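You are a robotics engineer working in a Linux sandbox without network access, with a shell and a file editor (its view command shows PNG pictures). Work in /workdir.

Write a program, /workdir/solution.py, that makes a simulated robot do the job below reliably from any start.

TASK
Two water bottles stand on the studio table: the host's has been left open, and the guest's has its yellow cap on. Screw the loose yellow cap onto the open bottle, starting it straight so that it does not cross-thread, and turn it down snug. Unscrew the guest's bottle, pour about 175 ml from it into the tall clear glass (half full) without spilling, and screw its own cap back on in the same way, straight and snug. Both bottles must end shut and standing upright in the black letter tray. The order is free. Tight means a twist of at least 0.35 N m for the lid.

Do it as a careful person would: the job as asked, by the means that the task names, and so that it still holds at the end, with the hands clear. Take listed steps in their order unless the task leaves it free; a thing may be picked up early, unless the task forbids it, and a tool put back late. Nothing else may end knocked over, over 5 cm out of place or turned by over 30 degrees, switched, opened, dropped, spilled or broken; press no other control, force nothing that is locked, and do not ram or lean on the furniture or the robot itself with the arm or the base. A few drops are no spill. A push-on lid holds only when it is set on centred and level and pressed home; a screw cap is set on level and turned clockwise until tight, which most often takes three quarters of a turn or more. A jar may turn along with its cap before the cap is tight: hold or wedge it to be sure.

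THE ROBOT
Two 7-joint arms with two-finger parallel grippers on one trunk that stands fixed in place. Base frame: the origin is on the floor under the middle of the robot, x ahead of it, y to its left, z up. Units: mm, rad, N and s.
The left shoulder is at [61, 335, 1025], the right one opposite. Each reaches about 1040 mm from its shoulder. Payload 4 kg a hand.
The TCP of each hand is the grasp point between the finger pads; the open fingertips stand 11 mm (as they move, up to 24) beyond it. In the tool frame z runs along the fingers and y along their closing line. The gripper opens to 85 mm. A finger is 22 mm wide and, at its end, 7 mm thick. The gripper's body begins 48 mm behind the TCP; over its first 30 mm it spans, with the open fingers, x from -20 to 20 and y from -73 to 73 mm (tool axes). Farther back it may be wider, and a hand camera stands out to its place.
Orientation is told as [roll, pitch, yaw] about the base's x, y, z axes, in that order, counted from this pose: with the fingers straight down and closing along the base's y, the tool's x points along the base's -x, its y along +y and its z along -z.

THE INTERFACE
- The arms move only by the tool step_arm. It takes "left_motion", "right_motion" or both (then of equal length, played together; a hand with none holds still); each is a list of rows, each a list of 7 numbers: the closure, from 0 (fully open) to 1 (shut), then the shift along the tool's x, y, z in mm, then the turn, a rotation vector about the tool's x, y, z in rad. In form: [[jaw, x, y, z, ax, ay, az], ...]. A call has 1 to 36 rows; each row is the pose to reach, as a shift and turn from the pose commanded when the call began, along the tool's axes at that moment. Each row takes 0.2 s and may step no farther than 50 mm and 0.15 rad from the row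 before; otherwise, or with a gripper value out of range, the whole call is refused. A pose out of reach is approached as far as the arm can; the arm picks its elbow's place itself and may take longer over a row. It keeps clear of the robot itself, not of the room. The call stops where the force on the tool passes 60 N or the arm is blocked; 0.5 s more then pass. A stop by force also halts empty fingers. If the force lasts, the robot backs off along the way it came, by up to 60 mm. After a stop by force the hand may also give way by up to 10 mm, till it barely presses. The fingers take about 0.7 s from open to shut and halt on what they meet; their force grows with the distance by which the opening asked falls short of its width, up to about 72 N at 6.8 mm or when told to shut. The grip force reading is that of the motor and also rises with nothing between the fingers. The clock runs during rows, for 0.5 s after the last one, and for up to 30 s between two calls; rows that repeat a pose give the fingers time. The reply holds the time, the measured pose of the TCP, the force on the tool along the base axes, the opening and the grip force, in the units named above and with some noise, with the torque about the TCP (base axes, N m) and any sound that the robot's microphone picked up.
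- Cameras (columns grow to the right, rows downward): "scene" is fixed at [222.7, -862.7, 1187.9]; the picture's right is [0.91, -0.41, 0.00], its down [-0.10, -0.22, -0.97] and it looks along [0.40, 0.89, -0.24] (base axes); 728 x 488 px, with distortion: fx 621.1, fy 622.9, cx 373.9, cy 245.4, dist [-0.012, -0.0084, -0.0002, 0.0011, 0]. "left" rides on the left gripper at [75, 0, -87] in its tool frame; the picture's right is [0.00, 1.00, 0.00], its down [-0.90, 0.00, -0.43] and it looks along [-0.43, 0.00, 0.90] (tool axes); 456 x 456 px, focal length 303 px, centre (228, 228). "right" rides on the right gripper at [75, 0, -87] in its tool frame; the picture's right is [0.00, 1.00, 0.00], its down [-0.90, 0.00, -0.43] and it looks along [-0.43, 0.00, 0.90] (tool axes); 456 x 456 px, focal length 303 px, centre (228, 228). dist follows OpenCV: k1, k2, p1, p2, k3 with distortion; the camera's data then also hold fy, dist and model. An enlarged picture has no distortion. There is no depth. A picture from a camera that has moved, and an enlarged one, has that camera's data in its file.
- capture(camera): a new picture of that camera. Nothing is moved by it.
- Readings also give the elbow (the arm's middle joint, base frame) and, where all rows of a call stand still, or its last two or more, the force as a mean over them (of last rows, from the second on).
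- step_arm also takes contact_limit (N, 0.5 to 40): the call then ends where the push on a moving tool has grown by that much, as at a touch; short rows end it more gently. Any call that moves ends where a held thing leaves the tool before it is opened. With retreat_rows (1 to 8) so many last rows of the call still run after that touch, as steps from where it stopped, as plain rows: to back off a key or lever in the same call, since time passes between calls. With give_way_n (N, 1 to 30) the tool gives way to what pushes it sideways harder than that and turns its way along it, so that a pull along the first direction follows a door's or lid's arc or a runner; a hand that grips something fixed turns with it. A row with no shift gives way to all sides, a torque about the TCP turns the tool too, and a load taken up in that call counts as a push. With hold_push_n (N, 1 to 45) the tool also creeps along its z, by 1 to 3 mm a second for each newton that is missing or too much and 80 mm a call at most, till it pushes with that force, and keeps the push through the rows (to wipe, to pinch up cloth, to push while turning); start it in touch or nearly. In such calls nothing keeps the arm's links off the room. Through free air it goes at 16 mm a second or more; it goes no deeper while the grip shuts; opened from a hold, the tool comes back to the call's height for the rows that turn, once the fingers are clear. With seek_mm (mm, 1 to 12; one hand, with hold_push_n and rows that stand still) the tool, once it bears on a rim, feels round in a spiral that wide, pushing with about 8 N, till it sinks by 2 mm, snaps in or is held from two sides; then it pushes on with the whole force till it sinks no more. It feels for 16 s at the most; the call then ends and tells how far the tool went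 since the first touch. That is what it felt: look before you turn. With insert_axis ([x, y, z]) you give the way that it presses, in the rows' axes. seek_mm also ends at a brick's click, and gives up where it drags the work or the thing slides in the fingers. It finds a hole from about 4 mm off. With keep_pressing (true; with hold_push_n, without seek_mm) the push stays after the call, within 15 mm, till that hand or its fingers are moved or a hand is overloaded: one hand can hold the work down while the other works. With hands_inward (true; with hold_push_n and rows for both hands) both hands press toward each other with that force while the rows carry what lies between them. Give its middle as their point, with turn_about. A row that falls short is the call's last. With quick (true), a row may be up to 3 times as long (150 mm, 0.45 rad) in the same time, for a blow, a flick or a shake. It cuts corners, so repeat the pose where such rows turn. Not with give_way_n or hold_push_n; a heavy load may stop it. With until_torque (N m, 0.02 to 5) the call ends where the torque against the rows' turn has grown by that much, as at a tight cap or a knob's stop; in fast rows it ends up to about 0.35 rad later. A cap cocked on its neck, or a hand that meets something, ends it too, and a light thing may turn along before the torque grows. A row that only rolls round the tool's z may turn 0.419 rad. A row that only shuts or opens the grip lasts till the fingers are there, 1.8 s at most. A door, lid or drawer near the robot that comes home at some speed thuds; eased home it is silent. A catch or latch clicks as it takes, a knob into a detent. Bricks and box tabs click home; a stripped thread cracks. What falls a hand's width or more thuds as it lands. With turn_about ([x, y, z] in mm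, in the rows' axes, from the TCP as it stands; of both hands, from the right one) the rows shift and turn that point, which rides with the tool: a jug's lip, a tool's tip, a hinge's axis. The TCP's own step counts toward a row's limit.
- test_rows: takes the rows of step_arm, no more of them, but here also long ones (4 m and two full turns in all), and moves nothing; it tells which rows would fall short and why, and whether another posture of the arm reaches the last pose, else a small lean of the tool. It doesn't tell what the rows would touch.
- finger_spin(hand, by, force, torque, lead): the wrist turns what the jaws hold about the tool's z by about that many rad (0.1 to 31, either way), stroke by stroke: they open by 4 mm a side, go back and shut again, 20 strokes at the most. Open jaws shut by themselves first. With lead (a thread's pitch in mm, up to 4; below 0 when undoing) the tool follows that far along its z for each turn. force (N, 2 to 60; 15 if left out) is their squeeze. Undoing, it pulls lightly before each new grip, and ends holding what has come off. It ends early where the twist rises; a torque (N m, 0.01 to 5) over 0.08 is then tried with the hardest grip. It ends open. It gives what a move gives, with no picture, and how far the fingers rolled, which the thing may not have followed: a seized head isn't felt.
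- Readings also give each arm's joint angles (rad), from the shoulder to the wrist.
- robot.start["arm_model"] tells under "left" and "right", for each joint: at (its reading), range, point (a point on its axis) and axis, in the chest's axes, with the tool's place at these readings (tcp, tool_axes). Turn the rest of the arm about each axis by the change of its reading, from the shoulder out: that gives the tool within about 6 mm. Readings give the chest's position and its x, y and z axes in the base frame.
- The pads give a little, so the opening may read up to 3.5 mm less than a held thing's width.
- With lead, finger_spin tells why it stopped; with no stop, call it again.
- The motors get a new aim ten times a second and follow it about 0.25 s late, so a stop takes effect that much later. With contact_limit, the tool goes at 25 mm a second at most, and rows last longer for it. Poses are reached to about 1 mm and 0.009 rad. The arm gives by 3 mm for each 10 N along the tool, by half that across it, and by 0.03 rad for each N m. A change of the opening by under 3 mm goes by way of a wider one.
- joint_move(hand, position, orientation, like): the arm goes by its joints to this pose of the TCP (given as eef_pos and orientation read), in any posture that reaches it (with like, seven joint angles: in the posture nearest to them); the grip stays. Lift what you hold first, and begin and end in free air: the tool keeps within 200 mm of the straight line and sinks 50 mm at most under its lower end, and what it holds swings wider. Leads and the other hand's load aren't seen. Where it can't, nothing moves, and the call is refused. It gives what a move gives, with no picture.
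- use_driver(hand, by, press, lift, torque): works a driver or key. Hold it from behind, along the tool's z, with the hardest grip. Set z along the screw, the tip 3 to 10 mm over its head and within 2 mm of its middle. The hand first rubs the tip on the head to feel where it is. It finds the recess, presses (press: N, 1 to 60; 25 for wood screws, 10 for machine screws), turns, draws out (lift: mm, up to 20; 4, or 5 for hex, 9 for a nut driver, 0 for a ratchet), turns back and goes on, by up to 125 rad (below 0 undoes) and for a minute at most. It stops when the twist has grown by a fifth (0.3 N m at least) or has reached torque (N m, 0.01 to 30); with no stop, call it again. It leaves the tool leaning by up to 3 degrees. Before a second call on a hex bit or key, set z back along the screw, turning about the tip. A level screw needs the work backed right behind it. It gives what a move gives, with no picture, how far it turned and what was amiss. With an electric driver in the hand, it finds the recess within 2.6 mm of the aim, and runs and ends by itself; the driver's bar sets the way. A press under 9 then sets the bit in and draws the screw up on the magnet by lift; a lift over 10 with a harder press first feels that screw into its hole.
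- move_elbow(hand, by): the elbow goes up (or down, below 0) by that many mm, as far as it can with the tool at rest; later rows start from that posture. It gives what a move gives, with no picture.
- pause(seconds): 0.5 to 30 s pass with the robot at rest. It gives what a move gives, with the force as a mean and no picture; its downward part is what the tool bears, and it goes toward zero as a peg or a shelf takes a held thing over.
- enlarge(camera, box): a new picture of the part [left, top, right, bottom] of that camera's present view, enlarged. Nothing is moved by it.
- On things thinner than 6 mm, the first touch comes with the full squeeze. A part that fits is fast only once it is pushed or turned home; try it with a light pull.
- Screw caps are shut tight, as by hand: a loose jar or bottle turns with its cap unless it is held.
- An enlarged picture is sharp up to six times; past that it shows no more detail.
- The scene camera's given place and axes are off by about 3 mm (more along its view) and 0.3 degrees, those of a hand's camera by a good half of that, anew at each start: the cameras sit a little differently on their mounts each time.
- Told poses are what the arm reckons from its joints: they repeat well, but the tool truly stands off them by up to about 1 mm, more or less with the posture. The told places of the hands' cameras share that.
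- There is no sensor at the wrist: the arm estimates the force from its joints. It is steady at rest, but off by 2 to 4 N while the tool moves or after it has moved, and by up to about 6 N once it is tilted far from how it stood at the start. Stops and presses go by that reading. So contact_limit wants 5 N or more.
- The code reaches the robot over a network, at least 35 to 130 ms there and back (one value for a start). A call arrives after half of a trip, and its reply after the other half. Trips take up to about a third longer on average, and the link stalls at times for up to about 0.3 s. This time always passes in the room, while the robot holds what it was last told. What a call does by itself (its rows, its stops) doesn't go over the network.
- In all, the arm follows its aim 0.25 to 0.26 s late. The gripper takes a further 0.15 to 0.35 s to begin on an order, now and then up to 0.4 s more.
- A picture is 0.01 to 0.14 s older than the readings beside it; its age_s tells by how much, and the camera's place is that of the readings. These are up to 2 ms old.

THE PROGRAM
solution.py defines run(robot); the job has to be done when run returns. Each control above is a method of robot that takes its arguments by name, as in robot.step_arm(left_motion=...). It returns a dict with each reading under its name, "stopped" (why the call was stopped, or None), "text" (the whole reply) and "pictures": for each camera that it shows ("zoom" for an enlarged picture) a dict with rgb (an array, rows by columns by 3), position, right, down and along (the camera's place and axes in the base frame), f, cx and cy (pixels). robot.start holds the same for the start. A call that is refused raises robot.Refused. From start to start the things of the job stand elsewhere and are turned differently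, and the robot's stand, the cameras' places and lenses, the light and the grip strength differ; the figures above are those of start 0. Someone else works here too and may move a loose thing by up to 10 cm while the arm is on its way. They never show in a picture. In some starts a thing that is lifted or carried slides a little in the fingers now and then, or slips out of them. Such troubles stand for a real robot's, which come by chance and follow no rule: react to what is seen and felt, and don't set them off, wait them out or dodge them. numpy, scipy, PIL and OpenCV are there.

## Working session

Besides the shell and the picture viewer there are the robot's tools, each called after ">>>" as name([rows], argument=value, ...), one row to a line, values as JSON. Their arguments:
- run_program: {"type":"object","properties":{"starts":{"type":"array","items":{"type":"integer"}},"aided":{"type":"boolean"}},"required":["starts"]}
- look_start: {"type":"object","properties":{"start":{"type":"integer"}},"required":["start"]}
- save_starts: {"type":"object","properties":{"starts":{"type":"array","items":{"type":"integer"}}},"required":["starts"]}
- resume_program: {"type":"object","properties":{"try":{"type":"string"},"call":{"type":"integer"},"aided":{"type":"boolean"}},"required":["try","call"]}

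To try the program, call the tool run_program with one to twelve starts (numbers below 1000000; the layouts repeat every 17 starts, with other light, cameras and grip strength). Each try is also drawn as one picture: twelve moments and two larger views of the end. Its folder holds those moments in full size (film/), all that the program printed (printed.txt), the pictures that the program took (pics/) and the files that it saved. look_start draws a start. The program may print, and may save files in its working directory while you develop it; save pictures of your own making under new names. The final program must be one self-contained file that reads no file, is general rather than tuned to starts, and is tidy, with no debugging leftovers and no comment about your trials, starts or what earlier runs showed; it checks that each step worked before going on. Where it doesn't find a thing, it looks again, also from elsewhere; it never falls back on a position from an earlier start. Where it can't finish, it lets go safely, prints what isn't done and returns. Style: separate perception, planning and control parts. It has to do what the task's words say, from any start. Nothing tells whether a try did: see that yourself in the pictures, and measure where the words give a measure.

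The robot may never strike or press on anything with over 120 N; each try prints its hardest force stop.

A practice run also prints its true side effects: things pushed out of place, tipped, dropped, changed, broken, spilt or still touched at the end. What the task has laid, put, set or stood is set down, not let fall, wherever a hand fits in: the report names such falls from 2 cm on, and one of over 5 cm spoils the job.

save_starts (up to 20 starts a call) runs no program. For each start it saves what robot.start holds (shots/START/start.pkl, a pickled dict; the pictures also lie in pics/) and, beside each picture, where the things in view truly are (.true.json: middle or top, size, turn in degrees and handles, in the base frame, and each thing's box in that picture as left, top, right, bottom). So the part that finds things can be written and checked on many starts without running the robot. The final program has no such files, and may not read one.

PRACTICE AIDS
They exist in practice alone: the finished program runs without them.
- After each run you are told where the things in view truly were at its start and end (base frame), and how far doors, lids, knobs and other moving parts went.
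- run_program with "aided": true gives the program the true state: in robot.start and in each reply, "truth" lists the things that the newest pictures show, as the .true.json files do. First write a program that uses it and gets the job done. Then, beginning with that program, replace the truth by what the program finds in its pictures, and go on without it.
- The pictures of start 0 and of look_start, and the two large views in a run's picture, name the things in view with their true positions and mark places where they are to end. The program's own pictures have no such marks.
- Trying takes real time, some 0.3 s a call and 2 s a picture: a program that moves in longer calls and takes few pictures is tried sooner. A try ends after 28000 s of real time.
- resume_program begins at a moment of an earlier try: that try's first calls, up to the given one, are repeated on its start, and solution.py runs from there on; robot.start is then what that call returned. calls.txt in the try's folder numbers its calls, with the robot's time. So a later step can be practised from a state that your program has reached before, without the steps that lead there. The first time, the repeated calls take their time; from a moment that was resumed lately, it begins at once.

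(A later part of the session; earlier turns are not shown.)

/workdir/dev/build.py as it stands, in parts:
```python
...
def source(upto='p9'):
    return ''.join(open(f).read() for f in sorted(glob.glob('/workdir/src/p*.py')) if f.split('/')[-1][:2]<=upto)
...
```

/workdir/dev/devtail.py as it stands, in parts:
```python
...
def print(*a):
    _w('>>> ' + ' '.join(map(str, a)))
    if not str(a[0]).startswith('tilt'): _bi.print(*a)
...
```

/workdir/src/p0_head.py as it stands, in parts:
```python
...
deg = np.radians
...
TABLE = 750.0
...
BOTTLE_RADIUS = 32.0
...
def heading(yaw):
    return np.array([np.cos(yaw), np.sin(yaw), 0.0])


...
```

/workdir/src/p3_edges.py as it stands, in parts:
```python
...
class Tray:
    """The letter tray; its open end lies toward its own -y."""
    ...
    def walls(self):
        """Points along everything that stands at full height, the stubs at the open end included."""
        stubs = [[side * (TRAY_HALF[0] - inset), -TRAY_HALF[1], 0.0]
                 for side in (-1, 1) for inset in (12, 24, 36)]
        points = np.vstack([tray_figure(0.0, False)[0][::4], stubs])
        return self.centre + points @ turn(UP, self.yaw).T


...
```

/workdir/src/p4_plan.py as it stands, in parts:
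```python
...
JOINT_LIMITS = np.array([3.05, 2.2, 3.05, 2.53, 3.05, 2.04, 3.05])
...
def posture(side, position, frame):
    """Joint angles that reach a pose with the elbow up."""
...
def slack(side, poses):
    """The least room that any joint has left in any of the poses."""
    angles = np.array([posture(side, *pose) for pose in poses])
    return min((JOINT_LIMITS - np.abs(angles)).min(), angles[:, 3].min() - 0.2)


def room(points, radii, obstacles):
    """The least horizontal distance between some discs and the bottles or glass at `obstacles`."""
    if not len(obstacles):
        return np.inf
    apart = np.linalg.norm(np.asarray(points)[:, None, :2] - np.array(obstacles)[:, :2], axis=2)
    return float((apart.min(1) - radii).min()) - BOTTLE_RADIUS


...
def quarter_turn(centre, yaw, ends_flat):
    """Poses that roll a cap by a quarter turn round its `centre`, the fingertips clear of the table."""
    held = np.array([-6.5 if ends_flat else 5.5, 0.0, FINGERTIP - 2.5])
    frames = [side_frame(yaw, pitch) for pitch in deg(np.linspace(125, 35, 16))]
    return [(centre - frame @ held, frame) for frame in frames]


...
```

```bash
cd /workdir; cat src/p6*.py | tail -n +401
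```

```text
        else:
            raise Trouble(f"the cap does not come off the {bottle.name}")
        hand.withdraw()
        hand.learn_load()

    def lower_cap(self, bottle):
        """Lower the held cap onto the neck under it; returns whether it has gone over the mouth."""
        hand = self.right
        goal = hand.pose_for(bottle.foot + (CAP_SEAT - 3) * UP, hand.yaw)
        return any(hand.feel(*goal, step=1.0) and self.cap_is_on(bottle) for _ in range(2))

    def cap_is_on(self, bottle):
        return self.right.load_foot[2] < bottle.foot[2] + CAP_SEAT + 7

    def seat_cap(self, bottle):
        """Set the held cap level and centred on the neck; the left hand gives the bottle play for that."""
        hand, yaw = self.right, bearing(SHOULDERS["right"], bottle.foot) + HALF_ROLL
        hand.swing(at_height(bottle.foot, SAFE_HEIGHT), top_frame(yaw))
        hand.go(*hand.pose_for(bottle.foot + (CAP_SEAT + HOVER) * UP, yaw))
        self.left.release(ROUND_BODY)
        bottle.foot = at_height(self.measure_neck(bottle), bottle.foot[2])
        hand.check_load()
        above = bottle.foot + (MOUTH_HEIGHT + 4) * UP
        hand.go(*hand.pose_for(above + 12 * UP, yaw))
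        hand.check_load()
        hand.go_exactly(*hand.pose_for(above, yaw))
        on = self.lower_cap(bottle)
        self.left.take(bottle, ON_BODY)
        if not on:
            hand.play([(hand.position, hand.frame)] * 3, hold_push_n=8, seek_mm=4)
            if not self.cap_is_on(bottle):
                hand.load.thing.lost = True
                raise Trouble(f"the cap does not go onto the {bottle.name}")
        if hand.load.has_slid(1.5):
            self.grip_on_neck(bottle, 0.0, ON_CAP)

    def run_down(self, bottle):
        """Turn the seated cap clockwise to the end of its thread; returns by how much."""
        hand, turned = self.right, 0.0
        for _ in range(3):
            for angle, step in ((4.1, 0.14), (1.2, 0.04)):
                start = hand.yaw
                stopped = hand.play(hand.roll_poses(-angle, step), hold_push_n=6, until_torque=0.45)
                turned += (start - hand.yaw + 0.3) % (2 * np.pi) - 0.3
                if stopped:
                    return turned
            self.grip_on_neck(bottle, 2 * HALF_ROLL, ON_CAP)
        raise Trouble(f"the cap does not take the thread of the {bottle.name}")

    def tighten(self, bottle, idle):
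        """Turn the cap on in small steps until it is snug; `idle` is the moment read with no twist."""
        hand = self.right
        hand.pause(0.5)
        idle = (idle + hand.read("moment")[2]) / 2
        for needed in np.linspace(SNUG, TIGHT_ENOUGH, 20):
            hand.play(hand.roll_poses(-0.014, 0.03))
            hand.pause(0.5)
            twist = hand.read("moment")[2] - idle
            if twist > needed:
                return twist
        raise Trouble(f"the cap of the {bottle.name} does not get snug")

    def open_up(self, bottle):
        """End with the open bottle in the tray and in the left hand, and its cap in the right."""
        hand = self.right
        if hand.load and (hand.load.thing is not self.caps[bottle] or hand.load.thing.lost):
            self.lay_cap_down()
        self.hold_in_tray(bottle)
        if not hand.load:
            self.fetch_cap(bottle)
            self.hold_in_tray(bottle)

    def shut(self, bottle):
        """End with the bottle in the tray under its own cap, snug, and the hands off it."""
        hand = self.right
        self.open_up(bottle)
        self.seat_cap(bottle)
        idle = hand.read("moment")[2]
        turned = self.run_down(bottle)
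        if turned < deg(200):
            raise Trouble(f"the cap of the {bottle.name} jams after {np.degrees(turned):.0f} degrees")
        twist = self.tighten(bottle, idle)
        hand.release(LOOSE_ON_CAP)
        hand.go(bottle.foot + (CAP_SEAT + CAP_GRIP + HOVER) * UP)
        self.left.release(OPEN)
        if hand.eye.measure(SHUT_NECK, bottle.foot, check_top=True) is None:
            raise Trouble(f"the cap of the {bottle.name} does not look straight")
        print(f"The {bottle.name} is shut: {np.degrees(turned):.0f} degrees, {twist:.2f} N m.")
        bottle.shape = SHUT_NECK
        self.snug.add(bottle)
        self.rest(hand)
        self.left.withdraw()

    def lay_cap_down(self, yaw=None):
        """Lay the cap that the right hand holds where the loose cap lay; the fingers stay round it."""
        hand, place = self.right, self.cap_place
        if place is None:
            raise Trouble("no free place for a cap is known")
        yaw = plan_cap_pick(place, self.tray, self.obstacles()) if yaw is None else yaw
        hand.withdraw()
        hand.swing(at_height(place, SAFE_HEIGHT), top_frame(yaw))
        hand.carry([place + 25 * UP])
        hand.feel_down(place[2])

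    # Pouring

    def watch_glass(self):
        """Let the right hand look at the glass; returns whether it stands where it was thought to."""
        eye, near = self.right.eye, self.glass
        foot = eye.measure_glass(near)
        if foot is None:
            places = glass_candidates([eye.wide()], near[:2] - 130, near[:2] + 130, 1.5)[:4]
            found = (eye.measure_glass(place, 12) for _, place in places)
            foot = next((foot for foot in found if foot is not None), None)
        if foot is None:
            raise Trouble("the glass is out of sight")
        if gap(foot, near) < 14:
            return True
        print("The glass has been moved.")
        self.glass = foot
        return False

    def bring_to_glass(self, bottle):
        """Hold the open bottle upright beside the glass's rim; returns the hand's heading."""
        hand = self.left
        self.right.swing(*glass_watch_pose(self.glass, bottle.foot, self.tray))
        self.lift(bottle)
        hand.carry([at_height(hand.load_foot, POUR_CARRY)])
        for _ in range(5):
            stages = plan_pour(hand.load, self.glass, (hand.load_foot, hand.yaw), [self.host.foot])
            hand.fly(stages)
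            if not hand.check_load() and self.watch_glass():
                return stages[-1][1]
        raise Trouble("the bottle and the glass do not stay in their places")

    def tilt(self, yaw, end, step):
        """Turn the held bottle over the glass to a tilt, by at most `step` a row."""
        hand = self.left
        start = np.arctan2(hand.load_axis @ heading(yaw + np.pi / 2), hand.load_axis[2])
        hand.go(*pour_pose(hand.load, self.glass, yaw, start))
        hand.follow([pour_pose(hand.load, self.glass, yaw, angle)
                     for angle in np.linspace(start, end, int(abs(end - start) / step) + 2)[1:]])

    def fill_glass(self, yaw):
        """Pour most of the water, see how high it stands, and top it up."""
        eye, middle = self.right.eye, self.glass + GLASS_HEIGHT / 2 * UP
        before = eye.close(middle, 190)
        glass = locate_glass(before, self.glass, 20)
        if glass is None or gap(glass, self.glass) > 16:
            raise Trouble("the glass is not under the bottle")
        self.tilt(yaw, tilt_for(GLASS_FLOOR) - deg(3), deg(1))
        lag = 0.0
        for goal in (POUR_LEVEL - 40, POUR_LEVEL - 16, POUR_LEVEL, POUR_LEVEL, POUR_LEVEL):
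            tilt = tilt_for(goal + lag)
            self.left.check_load()
            self.tilt(yaw, tilt, deg(0.25))
            self.left.pause(5.0)
            expected = level_at(tilt) - lag
            level = water_level(before, eye.close(middle, 190), glass, expected) or expected
            print(f"tilt {np.degrees(tilt):.1f} expected {expected:.1f} level {level:.1f}")
            lag = level_at(tilt) - level
            if level > POUR_LEVEL - 3.5:
                self.served = True
                print(f"The glass holds about {np.pi * GLASS_BORE ** 2 * (level - GLASS_FLOOR) / 1e3:.0f} ml.")
                return
        raise Trouble("the glass does not fill")

    def pour(self, bottle):
        """Pour from the open, held bottle and stand it in the tray again."""
        hand = self.left
        yaw = self.bring_to_glass(bottle)
        try:
            self.tilt(yaw, READY_TILT, deg(3))
            self.fill_glass(yaw)
        finally:
            if hand.load:
                self.tilt(yaw, READY_TILT, deg(3))
                hand.pause(1.5)
                self.tilt(yaw, 0.0, deg(3))
        self.rest(self.right)
        hand.check_load()
        if self.check_tray():
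            self.put_in_tray(bottle)
        else:
            self.carry_over(bottle.foot, hand.load.yaw)
            hand.set_down(bottle.foot)
        self.regrip(bottle)

    # The job

    def cap_host(self):
        if self.host not in self.snug:
            self.shut(self.host)

    def serve_guest(self):
        if not self.served:
            self.open_up(self.guest)
            self.regrip(self.guest)
            self.pour(self.guest)

    def cap_guest(self):
        if self.guest not in self.snug:
            self.shut(self.guest)

    def tidy(self):
        """See that both bottles still stand in the tray, and bring back one that does not."""
        self.put_back()
        self.rest(self.left)
        self.rest(self.right)
        self.check_tray()
        for bottle in (self.host, self.guest):
            if not self.spot(self.right, bottle):
                self.look_round(bottle)
            if not self.in_tray(bottle):
                self.hold_in_tray(bottle)
                self.put_back()
                self.rest(self.left)

    def recover(self):
        """Bring both hands to where any step can begin; a cap that is free stays in the hand."""
        hand = self.right
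        if hand.load and hand.position[2] < SAFE_HEIGHT - 20 and hand.feel(hand.position + 14 * UP, limit=8):
            hand.release(LOOSE_ON_CAP)
        hand.withdraw()
        if self.tray:
            self.rest(hand)
            self.put_back()

    def persist(self, step):
        """Do a step, beginning it anew when something goes wrong; returns whether it got done."""
        for _ in range(ATTEMPTS):
            try:
                step()
                return True
            except self.mishaps as mishap:
                print(f"Trouble: {mishap}.")
            for _ in range(3):
                try:
                    self.recover()
                    break
                except self.mishaps as mishap:
                    print(f"Trouble: {mishap}.")
        return False

    def left_undone(self):
        undone = [] if self.served else ["the glass is not poured"]
        for bottle in (self.host, self.guest):
            if bottle not in self.snug:
                undone.append(f"the {bottle.name} has not been shut snug")
            if self.tray is None or bottle.foot is None or not self.in_tray(bottle):
                undone.append(f"the {bottle.name} is not in the tray")
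        return undone


def run(robot):
    job = Job(robot)
    checked = job.persist(job.survey)
    if checked:
        for step in (job.cap_host, job.serve_guest, job.cap_guest):
            job.persist(step)
        if job.right.load:
            job.persist(job.lay_cap_down)
        checked = job.persist(job.tidy)
    undone = job.left_undone() + ["the bottles could not be checked"] * (not checked)
    print("Not done: " + "; ".join(undone) + "." if undone else "The job is done.")
```

```bash
cd /workdir; cat src/p1*.py src/p2*.py src/p3*.py
```

```text
# ---------------------------------------------------------------- perception

class View:
    """One picture of a hand camera, with its geometry."""

    def __init__(self, picture, eye=None, axes=None):
        self.rgb = np.asarray(picture["rgb"], np.float32)
        self.eye = np.asarray(picture["position"], float) if eye is None else eye
        told = np.array([picture[k] for k in ("right", "down", "along")], float)
        self.axes = told if axes is None else axes
        self.f = float(picture["f"])
        self.centre = np.array([picture["cx"], picture["cy"]], float) - 0.5
        self.size = np.array(self.rgb.shape[1::-1])

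    def project(self, points):
        local = (points - self.eye) @ self.axes.T
        return self.centre + self.f * local[..., :2] / np.maximum(local[..., 2:], 1e-3)

    def scale(self, point):
        """Pixels to the mm at a point."""
        return self.f / max((point - self.eye) @ self.axes[2], 1e-3)

    def on_level(self, pixel, z):
        """Where a pixel's ray meets the level z, or None."""
        ray = np.append((pixel - self.centre) / self.f, 1.0) @ self.axes
        reach = (z - self.eye[2]) / ray[2]
        return self.eye + reach * ray if reach > 0 else None

    def shows(self, pixels, margin=1):
        return np.all((pixels >= margin) & (pixels <= self.size - 1 - margin), axis=-1)

    @staticmethod
    def sample(image, pixels):
        grid = pixels.reshape(-1, pixels.shape[-2], 2).astype(np.float32)
        values = cv2.remap(image, grid, None, cv2.INTER_LINEAR, borderMode=cv2.BORDER_REPLICATE)
        return values.reshape(pixels.shape[:-1] + image.shape[2:])

    @cached_property
    def balanced(self):
        """The picture with its colour cast taken out."""
        pixels = self.rgb[::3, ::3].reshape(-1, 3)
        top, low = pixels.max(1), pixels.min(1)
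        plain = pixels[(top < 235) & (low > 25) & (low > 0.6 * top)]
        if len(plain) < 100:
            return self.rgb
        return self.rgb / np.median(plain / plain.mean(1, keepdims=True), axis=0)

    @cached_property
    def yellow(self):
        red, green, blue = cv2.split(cv2.GaussianBlur(self.balanced, (0, 0), 0.7))
        return np.minimum(red, green) - blue

    @cached_property
    def yellow_mask(self):
        red, green, _ = cv2.split(self.balanced)
        return ((self.yellow > 14 + 0.07 * np.maximum(red, green))
                & (red > 0.78 * green) & (green > 0.62 * red))

    @cached_property
    def tone(self):
        """Log brightness: its contrasts do not depend on the exposure."""
        return np.log(self.rgb.mean(2) + 20)


def shape_points(shape, foot, axes=np.eye(3)):
    rim = circle(96)
    return foot + np.vstack([r * rim + z * UP for r, z in shape]) @ axes.T


def shape_middle(shape):
    return (shape[0][1] + shape[-1][1]) / 2


def hull_of(pixels):
    return cv2.convexHull(pixels.astype(np.float32))


def outline(pixels, count=120):
    """Points round the hull of some pixels, closer together in its bends, and their outward normals."""
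    hull = hull_of(pixels)[:, 0].astype(float)
    sides = np.roll(hull, -1, 0) - hull
    lengths = np.linalg.norm(sides, axis=1)
    tangents = sides / lengths[:, None]
    weights = lengths * np.where(lengths > 0.03 * lengths.sum(), 2, 1)
    ends = np.cumsum(weights)
    along = (np.arange(count) + 0.5) / count * ends[-1]
    index = np.searchsorted(ends, along)
    points = hull[index] + sides[index] * (1 + (along - ends[index]) / weights[index])[:, None]
    normals = tangents[index, ::-1] * [1, -1]
    return points, normals * np.sign(np.sum(normals * (points - hull.mean(0)), 1))[:, None]


def visible_outline(view, shape, foot, axes):
    """A shape's outline without what lies behind the clear neck of an open bottle."""
    points, normals = outline(view.project(shape_points(shape, foot, axes)))
    if shape is not OPEN_NECK:
        return points, normals
    neck = hull_of(view.project(shape_points(THREAD, foot, axes)))
    free = [cv2.pointPolygonTest(neck, tuple(point), False) < 0 for point in points]
    return points[free], normals[free]


def rough_shifts(view, shape, foot, axes, reach):
    """For each of some zooms, the shift in the shape's axes that lays its outline best on the yellow."""
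    centre = foot + shape_middle(shape) * axes[:, 2]
    scale = view.scale(centre)
    points, normals = visible_outline(view, shape, foot, axes)
    down, across = np.gradient(cv2.GaussianBlur(view.yellow, (0, 0), max(1.0, 0.45 * scale)))
    slopes = np.dstack([across, down])
    steps = np.arange(-reach, reach + 0.1, 0.7) * scale
    shifts = np.stack(np.meshgrid(steps, steps), -1).reshape(-1, 1, 2)
    middle = view.project(centre)
    for zoom in (0.9, 0.95, 1.0, 1.05, 1.1):
        pixels = middle + zoom * (points - middle) + shifts
        fall = -np.sum(view.sample(slopes, pixels) * normals, -1) * view.shows(pixels)
        shift = shifts[np.tanh(fall * scale / 60).mean(1).argmax(), 0]
        moved = view.eye + (centre + shift @ view.axes[:2] / scale - view.eye) / zoom
        yield np.linalg.solve(axes, moved - centre)


def yellow_edges(view, points, normals, reach):
    """Where the yellow ends along each normal: the pixels, and which of them are clear edges."""
    steps = np.arange(-reach - 3, reach + 3.25, 0.5)
    lines = points[:, None] + steps[:, None] * normals[:, None]
    fall = -gaussian_filter1d(view.sample(view.yellow, lines), 2.0, axis=1, order=1) * 2
    best = fall[:, 6:-6].argmax(1) + 6
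    before, peak, after = (fall[np.arange(len(best)), best + k] for k in (-1, 0, 1))
    bend = np.minimum(before - 2 * peak + after, -1e-6)
    offset = steps[best] + 0.5 * np.clip(0.5 * (before - after) / bend, -1, 1)
    edges = points + offset[:, None] * normals
    return edges, (peak > 4) & (peak >= np.maximum(before, after)) & view.shows(edges, 2)


def refine_fit(view, shape, foot, axes, shift, leeway):
    """Fit a shifted shape to the edges next to it; returns a merit, the foot and its support."""
    def placed(state):
        return foot + axes @ state[:3]

    def misfit(state):
        pixels = view.project(shape_points(shape, placed(state), axes))
        return ((pixels @ normals.T).max(0) - np.sum(edges * normals, 1)) / scale + state[3]

    def residuals(step):
        errors = misfit(state + step)
        softened = errors / np.hypot(1, errors / reach * 2) / max(0.15, 0.8 / scale)
        return np.append(softened, (state + step) / loose)

    scale = view.scale(foot + shape_middle(shape) * axes[:, 2])
    state = np.append(shift, 0.0)   # the shift, and how much the edges make the shape look smaller
    loose = np.append(leeway, 0.04 + 0.2 / scale)
    for reach in (1.6, 1.0, 0.7):
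        points, normals = visible_outline(view, shape, placed(state), axes)
        edges, clear = yellow_edges(view, points, normals, max(2.0, reach * scale))
        if clear.sum() < 20:
            return 0.0, foot, 0.0
        edges, normals = edges[clear], normals[clear]
        state = state + least_squares(residuals, np.zeros(4), x_scale=[2, 2, 2, 0.1], max_nfev=15).x
    errors = np.abs(misfit(state)) / max(0.4, 1.5 / scale)
    share = (abs(state[3]) < 0.5) / max(view.shows(points, 2).sum(), 35)
    merit = share * np.exp(-2 * errors ** 2).sum() - 0.004 * np.sum((state / loose) ** 2)
    return merit, placed(state), share * np.sum(errors < 1)


def fit_yellow(view, shape, foot, axes=np.eye(3), leeway=(50, 50, 2)):
    """Fit a shape's outline to the yellow near `foot`; `leeway` is the doubt along each of its axes.

    Returns the fitted foot and its support: the share of the outline that lies on edges.
    """
    fits = [refine_fit(view, shape, foot, axes, shift, leeway)
            for shift in rough_shifts(view, shape, foot, axes, 14)]
    return max(fits, key=lambda fit: fit[0])[1:]


def fit_held(view, shape, foot, axes):
    """The foot of a held thing that may have slid from `foot`, or None if it is not seen."""
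    free = 1.0 if shape is OPEN_NECK else 0.66  # the share of its outline that no pad darkens
    seen, support, leeway = None, 0.62 * free, (50, 50, 12)
    for drop in (0, 8, -6, 20, 40):
        fit = fit_yellow(view, shape, foot - drop * axes[:, 2], axes, leeway)
        if fit[1] > support:
            seen, support = fit
        if support > 0.8 * free:
            break
    if shape is OPEN_NECK:  # a glint on the ring can pass for a slide, so a tie counts as none
        _, near, near_support = refine_fit(view, shape, foot, axes, np.zeros(3), leeway)
        if near_support > max(support - 0.1, 0.62):
            return near
    return seen


def looks_hollow(view, top):
    """Whether a flat cap, whose upper face lies round `top`, shows a bright rim with shade inside."""
    away = np.arctan2(*(top - view.eye)[1::-1])
    arc = np.array([heading(away + angle) for angle in np.linspace(-1.3, 1.3, 40)])
    rim, inside = (np.median(view.sample(view.tone, view.project(top + r * arc))) for r in (14.0, 11.8))
    return rim - inside > 0.14


def fit_fallen_cap(view, place):
    """The spot under a cap that lies in any way near `place`, and its axis; or None."""
    foot, support = fit_yellow(view, CAP, place)
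    top = foot + CAP_HEIGHT * UP
    fits = [(support, foot, -UP if looks_hollow(view, top) else UP)]
    for yaw in deg(np.arange(0, 180, 10)) if support < 0.8 else ():
        axes = np.column_stack([UP, heading(yaw - np.pi / 2), heading(yaw)])
        offset = axes @ [CAP_RADIUS, 0, -CAP_HEIGHT / 2]
        foot, support = fit_yellow(view, CAP, place + offset, axes, (2, 50, 50))
        fits.append((support, foot - offset, heading(yaw)))
    support, foot, axis = max(fits, key=lambda fit: fit[0])
    return (foot, axis) if support > 0.6 and abs(foot[2] - place[2]) < 10 else None


def yellow_candidates(view, shape, floor):
    """Feet of the yellow patches that have about the shape's outline, best first."""
    mask = cv2.morphologyEx(view.yellow_mask.astype(np.uint8), cv2.MORPH_CLOSE, np.ones((3, 3)))
    found = []
    for contour in cv2.findContours(mask, cv2.RETR_EXTERNAL, cv2.CHAIN_APPROX_NONE)[0]:
        patch = contour[:, 0].astype(float)
        middle = view.on_level((patch.min(0) + patch.max(0)) / 2, floor + shape_middle(shape))
        if len(patch) < 14 or middle is None:
            continue
        foot = at_height(middle, floor)
        model = hull_of(view.project(shape_points(shape, foot)))
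        hull = hull_of(patch)
        shared = cv2.intersectConvexConvex(model, hull)[0]
        overlap = shared / max(cv2.contourArea(model) + cv2.contourArea(hull) - shared, 1.0)
        if overlap > 0.35:
            found.append((overlap, foot))
    return [foot for _, foot in sorted(found, key=lambda item: -item[0])]


def yellow_on_top(view, foot):
    """Whether a bottle's mouth is covered by yellow."""
    top = view.project(foot + MOUTH_HEIGHT * UP + np.vstack([r * circle(12) for r in (2, 5, 8)]))
    return view.sample(view.yellow_mask.astype(np.float32), top).mean() > 0.8


class Ground:
    """A grid over a part of the table, on which pictures are laid out at chosen heights."""

    def __init__(self, low, high, pitch):
        self.pitch = pitch
        self.points = np.stack(np.meshgrid(*(np.arange(a, b, pitch) for a, b in zip(low, high))), -1)

    def lines(self, view, z):
        """The direction of the edges at the level z (doubled angle, complex), and where it is seen."""
        pixels = view.project(np.dstack([self.points, np.full(self.points.shape[:2], z)]))
        seen = view.shows(pixels, 2)
        grain = max(0.6, 0.6 / (view.scale(at_height(self.points.mean((0, 1)), z)) * self.pitch))
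        flat = cv2.GaussianBlur(view.sample(view.tone, pixels), (0, 0), min(grain, 1.0))
        down, across = np.gradient(flat)
        slope = (across + 1j * down) ** 2
        power = cv2.GaussianBlur(np.abs(slope), (0, 0), 1.2)
        floor = 2 * np.median(power[seen]) if seen.any() else 1.0
        parts = [cv2.GaussianBlur(part, (0, 0), 1.2) * seen / (power + floor + 1e-9)
                 for part in (slope.real, slope.imag)]
        return parts[0] + 1j * parts[1], seen

    def match(self, lines, seen, points, normals):
        """For each place: how well edges run along a figure set there, and how much of it is seen."""
        cells = np.round(points[:, :2] / self.pitch).astype(int)
        half = np.abs(cells).max()
        kernels = np.zeros((3, 2 * half + 1, 2 * half + 1), np.float32)
        doubled = (normals[:, 0] + 1j * normals[:, 1]) ** 2
        for kernel, weights in zip(kernels, (doubled.real, doubled.imag, np.ones(len(cells)))):
            np.add.at(kernel, (cells[:, 1] + half, cells[:, 0] + half), weights / len(cells))
        real, imag, share = (cv2.filter2D(image.astype(np.float32), -1, kernel, borderType=0)
                             for image, kernel in zip((lines.real, lines.imag, seen), kernels))
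        return real + imag, share

    def peaks(self, score, count, apart):
        tops = np.argwhere(score == maximum_filter(score, int(apart / self.pitch) * 2 + 1))
        tops = sorted(map(tuple, tops), key=lambda cell: -score[cell])[:count]
        return [(float(score[cell]), at_height(self.points[cell], TABLE)) for cell in tops]


def glass_candidates(views, low, high, pitch):
    """Places where a glass's rim and floor circles are both drawn, best first, with their scores."""
    ground = Ground(np.subtract(low, 40), np.add(high, 40), pitch)
    ring = circle(240)
    scores = []
    for radius, height in ((GLASS_RADIUS - 0.8, GLASS_HEIGHT), (GLASS_BORE - 1.0, GLASS_FLOOR)):
        total, share = np.sum([ground.match(*ground.lines(view, TABLE + height), radius * ring, ring)
                               for view in views], axis=0)
        scores.append(np.maximum(total, 0) / np.maximum(share, min(len(views), 2)))
    rim, floor = scores
    return ground.peaks(np.sqrt(rim * maximum_filter(floor, 5)), 6, 25)


def locate_glass(view, near, reach):
    """The foot of the glass in an enlarged view, if it stands within `reach` of `near`."""
    score, foot = glass_candidates([view], near[:2] - reach, near[:2] + reach, 0.8)[0]
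    return foot if score > 0.3 else None


def level_lines(patch):
    """How clearly a level edge runs through each point of a patch whose rows are heights."""
    rise, run = (gaussian_filter((gaussian_filter(patch, (1.5, 2.5, 0), order) ** 2).sum(2), (1.5, 1))
                 for order in ((1, 0, 0), (0, 1, 0)))
    return np.maximum(rise - 4 * run, 0) / (rise + 4 * run + 3 * np.median(rise) + 1e-6)


def water_level(before, view, glass, expected):
    """The height near `expected` at which a new line runs round the glass's bore, or None."""
    heights = np.arange(GLASS_FLOOR - 5, GLASS_HEIGHT - 30, 0.5)
    away, score = np.arctan2(*(glass - view.eye)[1::-1]), 1.0
    for side in (away, away + np.pi):
        arc = np.array([heading(side + angle) for angle in np.linspace(-1.1, 1.1, 130)])
        pixels = view.project(glass + GLASS_BORE * arc + heights[:, None, None] * UP)
        new, old = (level_lines(np.log(seen.sample(seen.rgb, pixels) + 20)) for seen in (view, before))
        score = score * np.sqrt(gaussian_filter1d(np.maximum(new - old, 0).mean(1), 1.5))
    best = np.argmax(score / (1 + ((heights - expected) / 10) ** 2))
    return float(heights[best]) if score[best] > 0.1 and abs(heights[best] - expected) < 22 else None


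@dataclass
class Tray:
    """The letter tray; its open end lies toward its own -y."""
    centre: np.ndarray
    yaw: float

    def place(self, x, y, z=TRAY_FLOOR):
        return at_height(self.centre + turn(UP, self.yaw) @ [x, y, 0.0], z)

    def local(self, points):
        return ((points - self.centre) @ turn(UP, self.yaw))[..., :2]

    def contains(self, point, margin=0.0):
        return bool(np.all(np.abs(self.local(point)) < TRAY_HALF - margin))

    def walls(self):
        """Points along everything that stands at full height, the stubs at the open end included."""
        stubs = [[side * (TRAY_HALF[0] - inset), -TRAY_HALF[1], 0.0]
                 for side in (-1, 1) for inset in (12, 24, 36)]
        points = np.vstack([tray_figure(0.0, False)[0][::4], stubs])
        return self.centre + points @ turn(UP, self.yaw).T


def tray_figure(yaw, closed):
    """Points and normals of the tray's three walls and, if `closed`, of its front edge."""
    sides = [(1, 0), (-1, 0), (0, 1)] + [(0, -1)] * closed
    points, normals = [], []
    for side in np.array(sides):
        along = side[::-1] * TRAY_HALF
        for step in np.linspace(-1, 1, int(np.abs(along).sum())):
            points.append([*(side * (TRAY_HALF - 1.5) + step * along), 0.0])
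            normals.append([*side, 0.0])
    frame = turn(UP, yaw).T
    return np.array(points) @ frame, np.array(normals) @ frame


def locate_tray(views, low, high, yaws):
    """The tray pose whose wall tops and floor are drawn best, or None if none is drawn well."""
    ground = Ground(low, high, 2.5)
    layers = []
    for height, closed in ((TABLE + TRAY_WALL, False), (TRAY_FLOOR, True)):
        lines, seen = np.sum([ground.lines(view, height) for view in views], axis=0)
        layers.append((lines / np.maximum(seen.real, 1), seen.real > 0, closed))
    best = (0.42, None)
    for yaw in yaws:
        score = sum(ground.match(lines, seen, *tray_figure(yaw, closed))[0]
                    for lines, seen, closed in layers) / 2
        cell = np.unravel_index(score.argmax(), score.shape)
        if score[cell] > best[0]:
            best = (float(score[cell]), Tray(at_height(ground.points[cell], TABLE), yaw))
    return best[1]


CAMERA_PLACE = np.array([75.0, 0.0, -87.0])
CAMERA_DIP = deg(25.5)
CAMERA_AXES = np.array([[0, 1, 0], [-1, 0, 0], [0, 0, 1]]) @ turn([0, 1, 0], CAMERA_DIP)


class Eye:
    """The camera of one hand; `place` is where it sits in the tool's axes."""

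    def __init__(self, robot, hand):
        self.robot, self.hand = robot, hand
        self.place = CAMERA_PLACE.copy()
        self.model = self.wide()

    def wide(self):
        return View(self.robot.capture(camera=self.hand.side)["pictures"][self.hand.side])

    def enlarged(self, point, span):
        """An enlarged picture, `span` mm wide, round a point in the tool's axes; None if out of sight."""
        local = CAMERA_AXES @ (point - self.place)
        size, f = self.model.size, self.model.f
        pixel = self.model.centre + f * local[:2] / max(local[2], 1e-3)
        if local[2] < 20 or not self.model.shows(pixel, 0):
            return None
        half = int(np.clip(span / 2 * f / local[2], size.min() / 12, size.min() / 2))
        corner = np.clip(pixel.astype(int) - half, 0, size - 2 * half)
        box = [int(v) for v in (*corner, *(corner + 2 * half))]
        return self.robot.enlarge(camera=self.hand.side, box=box)["pictures"]["zoom"]

    def close(self, point, span):
        """An enlarged view round a point, or None; it is placed by the readings that steer the hand."""
        hand = self.hand
        hand.settle()
        picture = self.enlarged(hand.frame.T @ (point - hand.position), span)
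        return picture and View(picture, hand.position + hand.frame @ self.place)

    def close_in_hand(self, point, span):
        """The same for a point in the tool's axes, as a view in those axes."""
        picture = self.enlarged(point, span)
        return picture and View(picture, self.place, CAMERA_AXES)

    def measure(self, shape, foot, check_top=False):
        """The exact foot of an upright yellow part that stands at about `foot`, or None.

        With `check_top`, a bottle must also be capped just when the shape is.
        """
        view = self.close(foot + shape_middle(shape) * UP, 64)
        if view is None:
            return None
        seen, support = fit_yellow(view, shape, foot)
        if support < 0.6 or abs(seen[2] - foot[2]) > 10:
            return None
        if check_top and shape is not CAP and yellow_on_top(view, seen) != (shape is SHUT_NECK):
            return None
        return seen

    def measure_fallen_cap(self, place):
        """The exact spot under a cap that lies at about `place`, and its axis; or None."""
        view = self.close(place + CAP_HEIGHT / 2 * UP, 64)
        return view and fit_fallen_cap(view, place)

    def measure_glass(self, foot, reach=25):
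        """The exact foot of a glass that stands at about `foot`, or None."""
        view = self.close(foot + GLASS_HEIGHT / 2 * UP, 190)
        return view and locate_glass(view, foot, reach)
```

```bash
cd /workdir; cat build.py dev/build.py 2>/dev/null; cat dev/devtail.py devtail.py 2>/dev/null; ls dev; cat dev/exp_lift.py; cat dev/lg.sh; ls runs
```

```text
import glob,sys
def source(upto='p9'):
    return ''.join(open(f).read() for f in sorted(glob.glob('/workdir/src/p*.py')) if f.split('/')[-1][:2]<=upto)
if __name__=='__main__':
    s=source()
    if 'final' not in sys.argv: s+=open('/workdir/dev/devtail.py').read()
    open('/workdir/solution.py','w').write(s); compile(s,'s','exec'); print(len(s.splitlines()),'lines')


# ======== DEV LOGGING (not part of the final program) ========
import time as _time, sys as _sys, traceback as _tb, builtins as _bi
_log = open('log.txt', 'w'); _T0 = _time.time(); _N = [0]
def _w(s): _log.write(s + '\n'); _log.flush()
def print(*a):
    _w('>>> ' + ' '.join(map(str, a)))
    if not str(a[0]).startswith('tilt'): _bi.print(*a)
def _f(v, n=1): return '[' + ' '.join(f'{x:.{n}f}' for x in np.ravel(v)) + ']'
def _who():
    return '/'.join(f.name for f in _tb.extract_stack()[:-2] if f.name not in ('run', 'call', 'play', 'follow', 'wrapped', '<module>', '<lambda>', 'places') and 'solution' in f.filename)[-60:]
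class _Spy:
    def __init__(s, r): s._r = r; s.start = r.start; s.Refused = r.Refused; s.T = {}
    def __getattr__(s, name):
        def wrapped(**k):
            _N[0] += 1; t = _time.time()
            try: r = getattr(s._r, name)(**k)
            except s.Refused as e: _w(f'{_N[0]} {_who()} {name} REFUSED {e} {str(k)[:200]}'); raise
            o = f'{_N[0]} {_who()} {name}'
            if 'time' in r:
                h = k.get('hand') or ('left' if 'left_motion' in k else 'right' if 'right_motion' in k else None)
                for h in ([h] if h else ['left', 'right']):
                    o += f" {h[0].upper()} p{_f(r[h+'_eef_pos'])} F{_f(r[h+'_ft_force'],0)} Mz{r[h+'_moment'][2]:.2f} w{r[h+'_grip_width']} g{r[h+'_grip_force']:.0f}"
                    if name != 'pause': o += f" q{_f(r[h+'_joint angles'])}"
                o += f" t{r['time']:.0f}/{_time.time()-_T0:.0f}"
                if r['stopped']: o += ' STOP ' + r['stopped'][:150]
                ex = {a: b for a, b in r.items() if 'joints allow' not in a and not a.startswith(('left_', 'right_', 'chest', 'stopped')) and a not in ('text', 'time', 'truth', 'pictures')}
                if ex: o += f' EXTRA {ex}'
            _w(o)
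            for t in r.get('truth', []):
                if t['name'] in ('water bottle', 'lid', 'tall glass', 'letter tray'):
                    key = (t['name'], tuple(t['centre']), t['tilt'])
                    if key not in s.T: s.T[key] = 1; _w(f"      TRUE {t['name']} {t['centre']} tilt {t['tilt']} yaw {t['yaw']}")
            return r
        return wrapped
def _trace(name, fmt):
    f = globals()[name]
    def wrapped(*a, **k):
        r = f(*a, **k); _w(f'      {name} ' + fmt(r, *a)); return r
    globals()[name] = wrapped
_trace("fit_yellow", lambda r, v, sh, foot, *a: f"{len(sh)} {_f(r[0])} d{_f(r[0]-foot)} sup {r[1]:.2f}")
_trace('glass_candidates', lambda r, *a: ' '.join(f'{s:.2f}{_f(p[:2],0)}' for s, p in r[:3]))
_trace('locate_tray', lambda r, *a: f'{_f(r.centre)} {np.degrees(r.yaw):.1f}' if r else 'None')
_trace('cheapest', lambda r, o, what: f'{what}: {r}'.replace('\n', ''))
np.set_printoptions(precision=2, suppress=True, linewidth=200)
_run = run
def run(robot):
    try: _run(_Spy(robot))
    except Exception: _w(_tb.format_exc()); _bi.print(_tb.format_exc()[-400:])
    _w(f'END wall {_time.time()-_T0:.0f}')
__pycache__
build.py
data.py
devtail.py
e1.py
e2.py
e3.py
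e4.py
ed.py
exp_lift.py
kin.py
lg.sh
lib.py
mont.py
pics.py
reach.py
rp.py
sl.py
survey_prog.py
t_a.py
t_b.py
t_cal.py
t_cal2.py
t_cal3.py
t_dbg.py
t_fit.py
t_glass.py
t_glass2.py
t_held.py
t_hollow.py
t_inhand.py
t_inhand2.py
t_lev2.py
t_lev3.py
t_lev4.py
t_lev5.py
t_level.py
t_mount.py
t_mount2.py
t_mount3.py
t_plan.py
t_plan2.py
t_plan3.py
t_tight.py
t_yellow.py

def _run(robot):
    readings = dict(robot.start); hand = Hand(robot, 'right', readings); left = Hand(robot, 'left', readings)
    left.swing(*rest_pose('left', None))
    hand.release(ROUND_CAP)
    hand.swing(np.array([430., -320, 1130]), top_frame(0))
    def truth():
        T = [t for t in robot.capture(camera='right')['truth'] + robot.capture(camera='scene')['truth'] if t['name'] == 'lid' and t['centre'][2] < 800]
        return T[0] if T else None
    t = truth(); home = at_height(t['centre'], TABLE)
    bottles = [np.array(b['centre']) for b in robot.capture(camera='scene')['truth'] if b['name'] == 'water bottle']
    cap = Thing('cap', CAP, home)
    for i in range(7):
        try:
            hand.release(ROUND_CAP)
            yaw = min(np.radians(np.arange(-150, 151, 30)), key=lambda a: -min(gap(cap.foot + 75 * heading(a), b) for b in bottles) + 10 * abs(a))
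            if i == 0: hand.go(at_height(cap.foot, SAFE_HEIGHT), top_frame(yaw))
            hand.go(cap.foot + (CAP_GRIP + 30) * UP); hand.go(cap.foot + CAP_GRIP * UP)
            hand.take(cap, ON_CAP)
            hand.go(hand.position + 15 * UP); hand.go(at_height(hand.position, SAFE_HEIGHT))
            hand.go(at_height(home + [0, 150, 0], SAFE_HEIGHT)); hand.go(at_height(home, SAFE_HEIGHT))
            hand.go(home + (CAP_GRIP + 8) * UP); hand.feel(home + (CAP_GRIP - 12) * UP); hand.release(ROUND_CAP)
            hand.go(hand.position + 30 * UP); cap.foot = at_height(truth()['centre'], TABLE)
        except Trouble as e:
            p = hand.position; hand.pause(2); hand.release(ROUND_CAP); hand.go(at_height(p, SAFE_HEIGHT)); t = truth()
            print(i, e, p - home, t and (np.array(t['centre']) - home, t['tilt']))
            if not t or t['tilt'] > 10:
                if t: hand.go(at_height(t['centre'], SAFE_HEIGHT)); hand.eye.close(np.array(t['centre']), 64)
                return
            cap.foot = at_height(t['centre'], TABLE)
            if min(gap(cap.foot, b) for b in bottles) < 85: return
            hand.go(at_height(cap.foot, SAFE_HEIGHT))
#!/bin/bash
# lg.sh run from to : compact log between call numbers
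awk -v a=$2 -v b=$3 '/^[0-9]+ /{n=$1} n>=a&&n<=b' /workdir/runs/$1/log.txt | grep -v '^ *File\|^    [a-z~]\|^ *[~^]\| enlarge$\| capture$' | sed -E 's/^([0-9]+) [^ ]*\/([^ \/]+\/[^ \/]+) /\1 \2 /; s/step_arm //; s/stopped in row ([0-9]+) \([a-z]+ hand\): /r\1 /; s/^      /   /' | { [ -n "$4" ] && cat || sed -E 's/ q\[[^]]*\]//'; } | cut -c1-190
002_start0
003_start0
004_start0
005_start0
006_start0
007_start0
008_start1
008_start2
008_start3
008_start4
008_start5
008_start6
009_start10
009_start11
009_start12
009_start13
009_start14
009_start15
009_start16
009_start17
009_start7
009_start8
009_start9
010_start1
010_start3
011_start1
011_start3
012_start1
012_start2
012_start3
013_start2
013_start3
013_start4
013_start5
013_start6
014_start13
014_start3
014_start5
014_start6
014_start7
014_start8
015_start111
015_start112
015_start113
015_start114
015_start116
015_start117
015_start118
015_start119
015_start120
015_start121
015_start123
015_start132
016_start201
016_start202
016_start203
016_start204
016_start205
016_start206
016_start207
016_start208
016_start3
016_start5
016_start7
016_start8
```

```bash
cd /workdir/dev; cat > t_turn.py <<'E'
import build,numpy as np
exec(build.source('p4'))
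np.set_printoptions(precision=2,suppress=True,linewidth=200)
for tc in [(470,0),(470,-50),(520,-100),(570,0),(570,-50),(470,50),(570,-112)]:
    tray=Tray(np.array([*tc,TABLE],float),0.0)
    place=tray.place(-70,-270,TABLE); obs=[tray.place(50,-100),tray.place(0,50)]
    print(tc,place)
    for yaw in deg(np.arange(-90,181,15)):
        low = place + np.array([[-80], [0], [60], [120]]) * heading(yaw)
        free = (room(low, 50, obs), room(low, 25 - BOTTLE_RADIUS, tray.walls()))
        A=np.array([posture('right',*p) for p in quarter_turn(place,yaw,True)])
        print('  ',round(np.degrees(yaw)),np.round(free),round(slack('right',quarter_turn(place,yaw,True)),2),(JOINT_LIMITS-np.abs(A)).min(0),np.abs(np.diff(A,axis=0)).max().round(2))
E
python3 t_turn.py | head -84; for d in ../runs/016_*; do echo $d; cat $d/printed.txt | head -5; done
```

```text
(470, 0) [ 400. -270.  750.]
   -90 [68.  3.] 0.18 [2.27 1.16 3.05 0.32 2.09 0.81 0.18] 0.39
   -75 [87. -5.] 0.11 [2.17 1.2  3.05 0.34 2.19 0.95 0.11] 0.37
   -60 [107.   4.] -0.05 [ 2.08  1.22  3.05  0.27  1.9   1.06 -0.05] 0.42
   -45 [126.  17.] 0.01 [2.01 1.2  3.05 0.13 1.48 0.97 0.01] 3.13
   -30 [126.  37.] -0.04 [ 1.97  1.12  3.05 -0.04  1.67  0.88  1.07] 2.52
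   -15 [114.  58.] -0.24 [ 2.02  0.9   3.05 -0.24  1.54  0.64  0.99] 2.33
   0 [88. 75.] -0.43 [ 2.31  0.41  3.05 -0.43  2.09 -0.21  2.01] 1.11
   15 [57. 56.] -0.73 [ 2.83  0.15  3.05 -0.5   2.27 -0.73  2.12] 0.6
   30 [29. 44.] -0.33 [ 2.48  0.72  3.05 -0.33  1.66  0.33  2.07] 1.64
   45 [10. 53.] -0.13 [ 2.36  1.05  3.05 -0.13  1.76  0.84  1.05] 2.42
   60 [ 7. 44.] 0.06 [2.37 1.18 3.05 0.06 1.54 0.93 0.47] 2.91
   75 [22. 29.] -0.07 [ 2.43  1.22  3.05  0.22  1.72  1.03 -0.07] 6.22
   90 [48.  6.] 0.05 [2.4  1.21 3.05 0.32 2.07 1.   0.05] 0.39
   105 [78. -6.] 0.16 [2.33 1.18 3.05 0.34 2.21 0.87 0.16] 0.38
   120 [109. -21.] 0.2 [2.28 1.14 3.05 0.27 1.91 0.73 0.2 ] 0.43
   135 [125.   9.] -0.08 [ 2.26  1.09  3.05  0.13  1.49  0.59 -0.08] 3.12
   150 [126.  40.] -0.03 [ 2.29  1.05  3.05 -0.03  1.62  0.47 -0.  ] 6.06
   165 [113.  58.] -0.18 [ 2.4   1.01  3.05 -0.18  1.79  0.38 -0.02] 5.99
   180 [93. 74.] -0.29 [ 2.63  0.99  3.05 -0.29  1.65  0.33 -0.03] 6.16
(470, -50) [ 400. -320.  750.]
   -90 [68.  3.] 0.14 [2.36 1.19 3.05 0.32 2.24 0.89 0.14] 0.38
   -75 [87. -5.] 0.02 [2.26 1.22 3.05 0.29 2.04 1.02 0.02] 0.41
   -60 [107.   4.] -0.09 [ 2.17  1.22  3.05  0.18  1.67  1.03 -0.09] 6.2
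   -45 [126.  17.] 0.03 [2.11 1.17 3.05 0.03 1.48 0.93 1.  ] 2.64
   -30 [126.  37.] -0.16 [ 2.1   1.01  3.05 -0.16  1.63  0.85  0.95] 2.44
   -15 [114.  58.] -0.37 [ 2.24  0.63  3.05 -0.37  1.89  0.23  1.99] 1.42
   0 [88. 75.] -0.93 [ 2.84 -0.04  3.05 -0.56  1.49 -0.93  1.37] 1.32
   15 [57. 56.] -0.43 [ 2.46  0.42  3.05 -0.43  2.16 -0.12  1.92] 1.08
   30 [29. 44.] -0.23 [ 2.21  0.92  3.05 -0.23  1.48  0.7   2.06] 1.91
   45 [10. 53.] -0.03 [ 2.19  1.13  3.05 -0.03  1.66  0.9   1.  ] 2.56
   60 [ 7. 44.] -0.09 [ 2.24  1.21  3.05  0.14  1.52  0.99 -0.09] 6.15
   75 [22. 29.] -0.04 [ 2.32  1.22  3.05  0.26  1.93  1.06 -0.04] 0.42
   90 [48.  6.] 0.11 [2.41 1.2  3.05 0.32 2.21 0.94 0.11] 0.38
   105 [78. -6.] 0.18 [2.44 1.16 3.05 0.29 2.05 0.8  0.18] 0.4
   120 [109. -21.] 0.18 [2.4  1.12 3.05 0.18 1.67 0.66 0.19] 0.53
   135 [125.   9.] -0.04 [ 2.4   1.07  3.05  0.03  1.53  0.53 -0.04] 6.07
   150 [126.  40.] -0.13 [ 2.46  1.03  3.05 -0.13  1.84  0.43 -0.04] 5.95
   165 [113.  58.] -0.27 [ 2.64  1.01  3.05 -0.27  1.59  0.36 -0.01] 6.09
   180 [93. 74.] -0.34 [ 2.95  1.    3.05 -0.34  2.72  0.33 -0.08] 6.26
(520, -100) [ 450. -370.  750.]
   -90 [68.  3.] 0.2 [2.51 1.18 3.05 0.48 2.16 0.9  0.2 ] 0.3
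   -75 [87. -5.] 0.05 [2.44 1.21 3.05 0.4  1.9  0.99 0.05] 0.35
   -60 [107.   4.] -0.05 [ 2.39  1.22  3.05  0.25  1.5   0.87 -0.05] 6.19
   -45 [126.  17.] 0.06 [2.39 1.16 3.05 0.06 1.63 0.77 0.76] 2.75
   -30 [126.  37.] -0.13 [ 2.49  1.02  3.05 -0.13  1.87  0.66  1.74] 1.99
   -15 [114.  58.] -0.29 [ 2.79  0.77  3.05 -0.29  2.45  0.08  2.25] 1.08
   0 [88. 75.] -0.32 [ 2.77  0.71  3.05 -0.32  2.68 -0.08  2.58] 0.62
   15 [57. 56.] -0.19 [ 2.38  0.95  3.05 -0.19  2.08  0.5   1.85] 1.76
   30 [29. 44.] -0.0 [ 2.23  1.13  3.05 -0.    1.48  0.74  1.56] 2.36
   45 [10. 53.] 0.19 [2.21 1.21 3.05 0.19 1.53 0.83 0.43] 2.98
   60 [ 7. 44.] -0.02 [ 2.24  1.22  3.05  0.36  1.79  0.95 -0.02] 0.38
   75 [22. 29.] 0.16 [2.31 1.19 3.05 0.47 2.09 0.95 0.16] 0.31
   90 [48.  6.] 0.25 [2.39 1.15 3.05 0.48 2.23 0.8  0.25] 0.3
   105 [78. -6.] 0.28 [2.48 1.09 3.05 0.4  1.95 0.63 0.28] 0.35
   120 [109. -21.] 0.25 [2.58 1.03 3.05 0.25 1.53 0.48 0.26] 0.48
   135 [125.   9.] -0.01 [ 2.66  0.97  3.05  0.09  1.69  0.34 -0.01] 6.1
   150 [126.  40.] -0.05 [ 2.77  0.92  3.05 -0.05  1.77  0.23 -0.02] 6.06
   165 [113.  58.] -0.14 [ 2.89  0.9   3.05 -0.14  2.51  0.17 -0.06] 6.19
   180 [93. 74.] -0.15 [ 2.87  0.89  3.05 -0.15  2.77  0.16 -0.08] 6.23
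(570, 0) [ 500. -270.  750.]
   -90 [68.  3.] 0.37 [2.4  1.08 3.05 0.65 2.23 0.68 0.37] 0.24
   -75 [87. -5.] 0.31 [2.33 1.15 3.05 0.66 2.13 0.86 0.31] 0.24
   -60 [107.   4.] 0.17 [2.28 1.2  3.05 0.55 1.87 0.88 0.17] 0.28
   -45 [126.  17.] -0.06 [ 2.26  1.17  3.05  0.37  1.5   0.74 -0.06] 0.4
   -30 [126.  37.] 0.17 [2.29 1.12 3.05 0.17 1.49 0.62 0.63] 2.86
   -15 [114.  58.] -0.01 [ 2.41  1.08  3.05 -0.01  1.71  0.53  1.22] 2.34
   0 [88. 75.] -0.14 [ 2.69  1.01  3.05 -0.14  1.77  0.4   1.95] 1.49
   15 [57. 56.] -0.15 [ 2.87  1.    3.05 -0.15  1.91  0.37  2.05] 1.31
   30 [29. 44.] -0.03 [ 2.73  1.08  3.05 -0.03  1.67  0.52  1.21] 2.31
   45 [10. 53.] 0.15 [2.59 1.11 3.05 0.15 1.53 0.61 1.2 ] 2.6
   60 [ 7. 44.] 0.25 [2.55 1.16 3.05 0.35 1.49 0.72 0.25] 3.08
   75 [22. 29.] 0.14 [2.57 1.2  3.05 0.53 1.83 0.86 0.14] 0.29
   90 [48.  6.] 0.29 [2.51 1.15 3.05 0.65 2.1  0.88 0.29] 0.25
   105 [78. -6.] 0.37 [2.47 1.09 3.05 0.66 2.25 0.7  0.37] 0.24
   120 [109. -21.] 0.38 [2.45 1.01 3.05 0.55 1.99 0.51 0.38] 0.29
   135 [125.   9.] 0.33 [2.46 0.93 3.05 0.38 1.6  0.33 0.35] 0.4
   150 [126.  40.] 0.04 [2.51 0.85 3.05 0.23 1.55 0.15 0.04] 3.54
   165 [113.  58.] -0.05 [ 2.62  0.77  3.05  0.1   1.9   0.   -0.05] 6.1
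   180 [93. 74.] -0.1 [ 2.79  0.72  3.05  0.03  1.68 -0.1  -0.07] 6.21
(570, -50) [ 500. -320.  750.]
   -90 [68.  3.] 0.34 [2.48 1.11 3.05 0.65 2.25 0.77 0.34] 0.24
   -75 [87. -5.] 0.25 [2.41 1.17 3.05 0.61 2.03 0.93 0.25] 0.26
   -60 [107.   4.] 0.06 [2.37 1.21 3.05 0.47 1.72 0.83 0.06] 0.33
../runs/016_start201
0 the cap slipped out of the right hand [ 0.1  0.8 41. ] (array([4., 6., 6.]), 0)
1 the cap slipped out of the right hand [ -0.1   0.1 220.4] (array([4., 0., 6.]), 0)
../runs/016_start202
../runs/016_start203
../runs/016_start204
0 the cap slipped out of the right hand [  0.    3.2 349.8] None
../runs/016_start205
5 the cap slipped out of the right hand [ -0.5  -0.8 349.8] (array([-1., -1.,  6.]), 0)
6 the cap slipped out of the right hand [-0.5 -0.9 41.7] (array([-1., -2.,  6.]), 0)
../runs/016_start206
../runs/016_start207
../runs/016_start208
../runs/016_start3
3 the cap slipped out of the right hand [-1.3 -0.7 40.8] (array([-1.,  0.,  6.]), 0)
../runs/016_start5
../runs/016_start7
1 the cap slipped out of the right hand [  0.5   0.  261.2] (array([-20.,  97.,   6.]), 180)
../runs/016_start8
3 the cap slipped out of the right hand [ -0.3   7.7 349.5] NoneException ignored on flushing sys.stdout:
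BrokenPipeError: [Errno 32] Broken pipe
```

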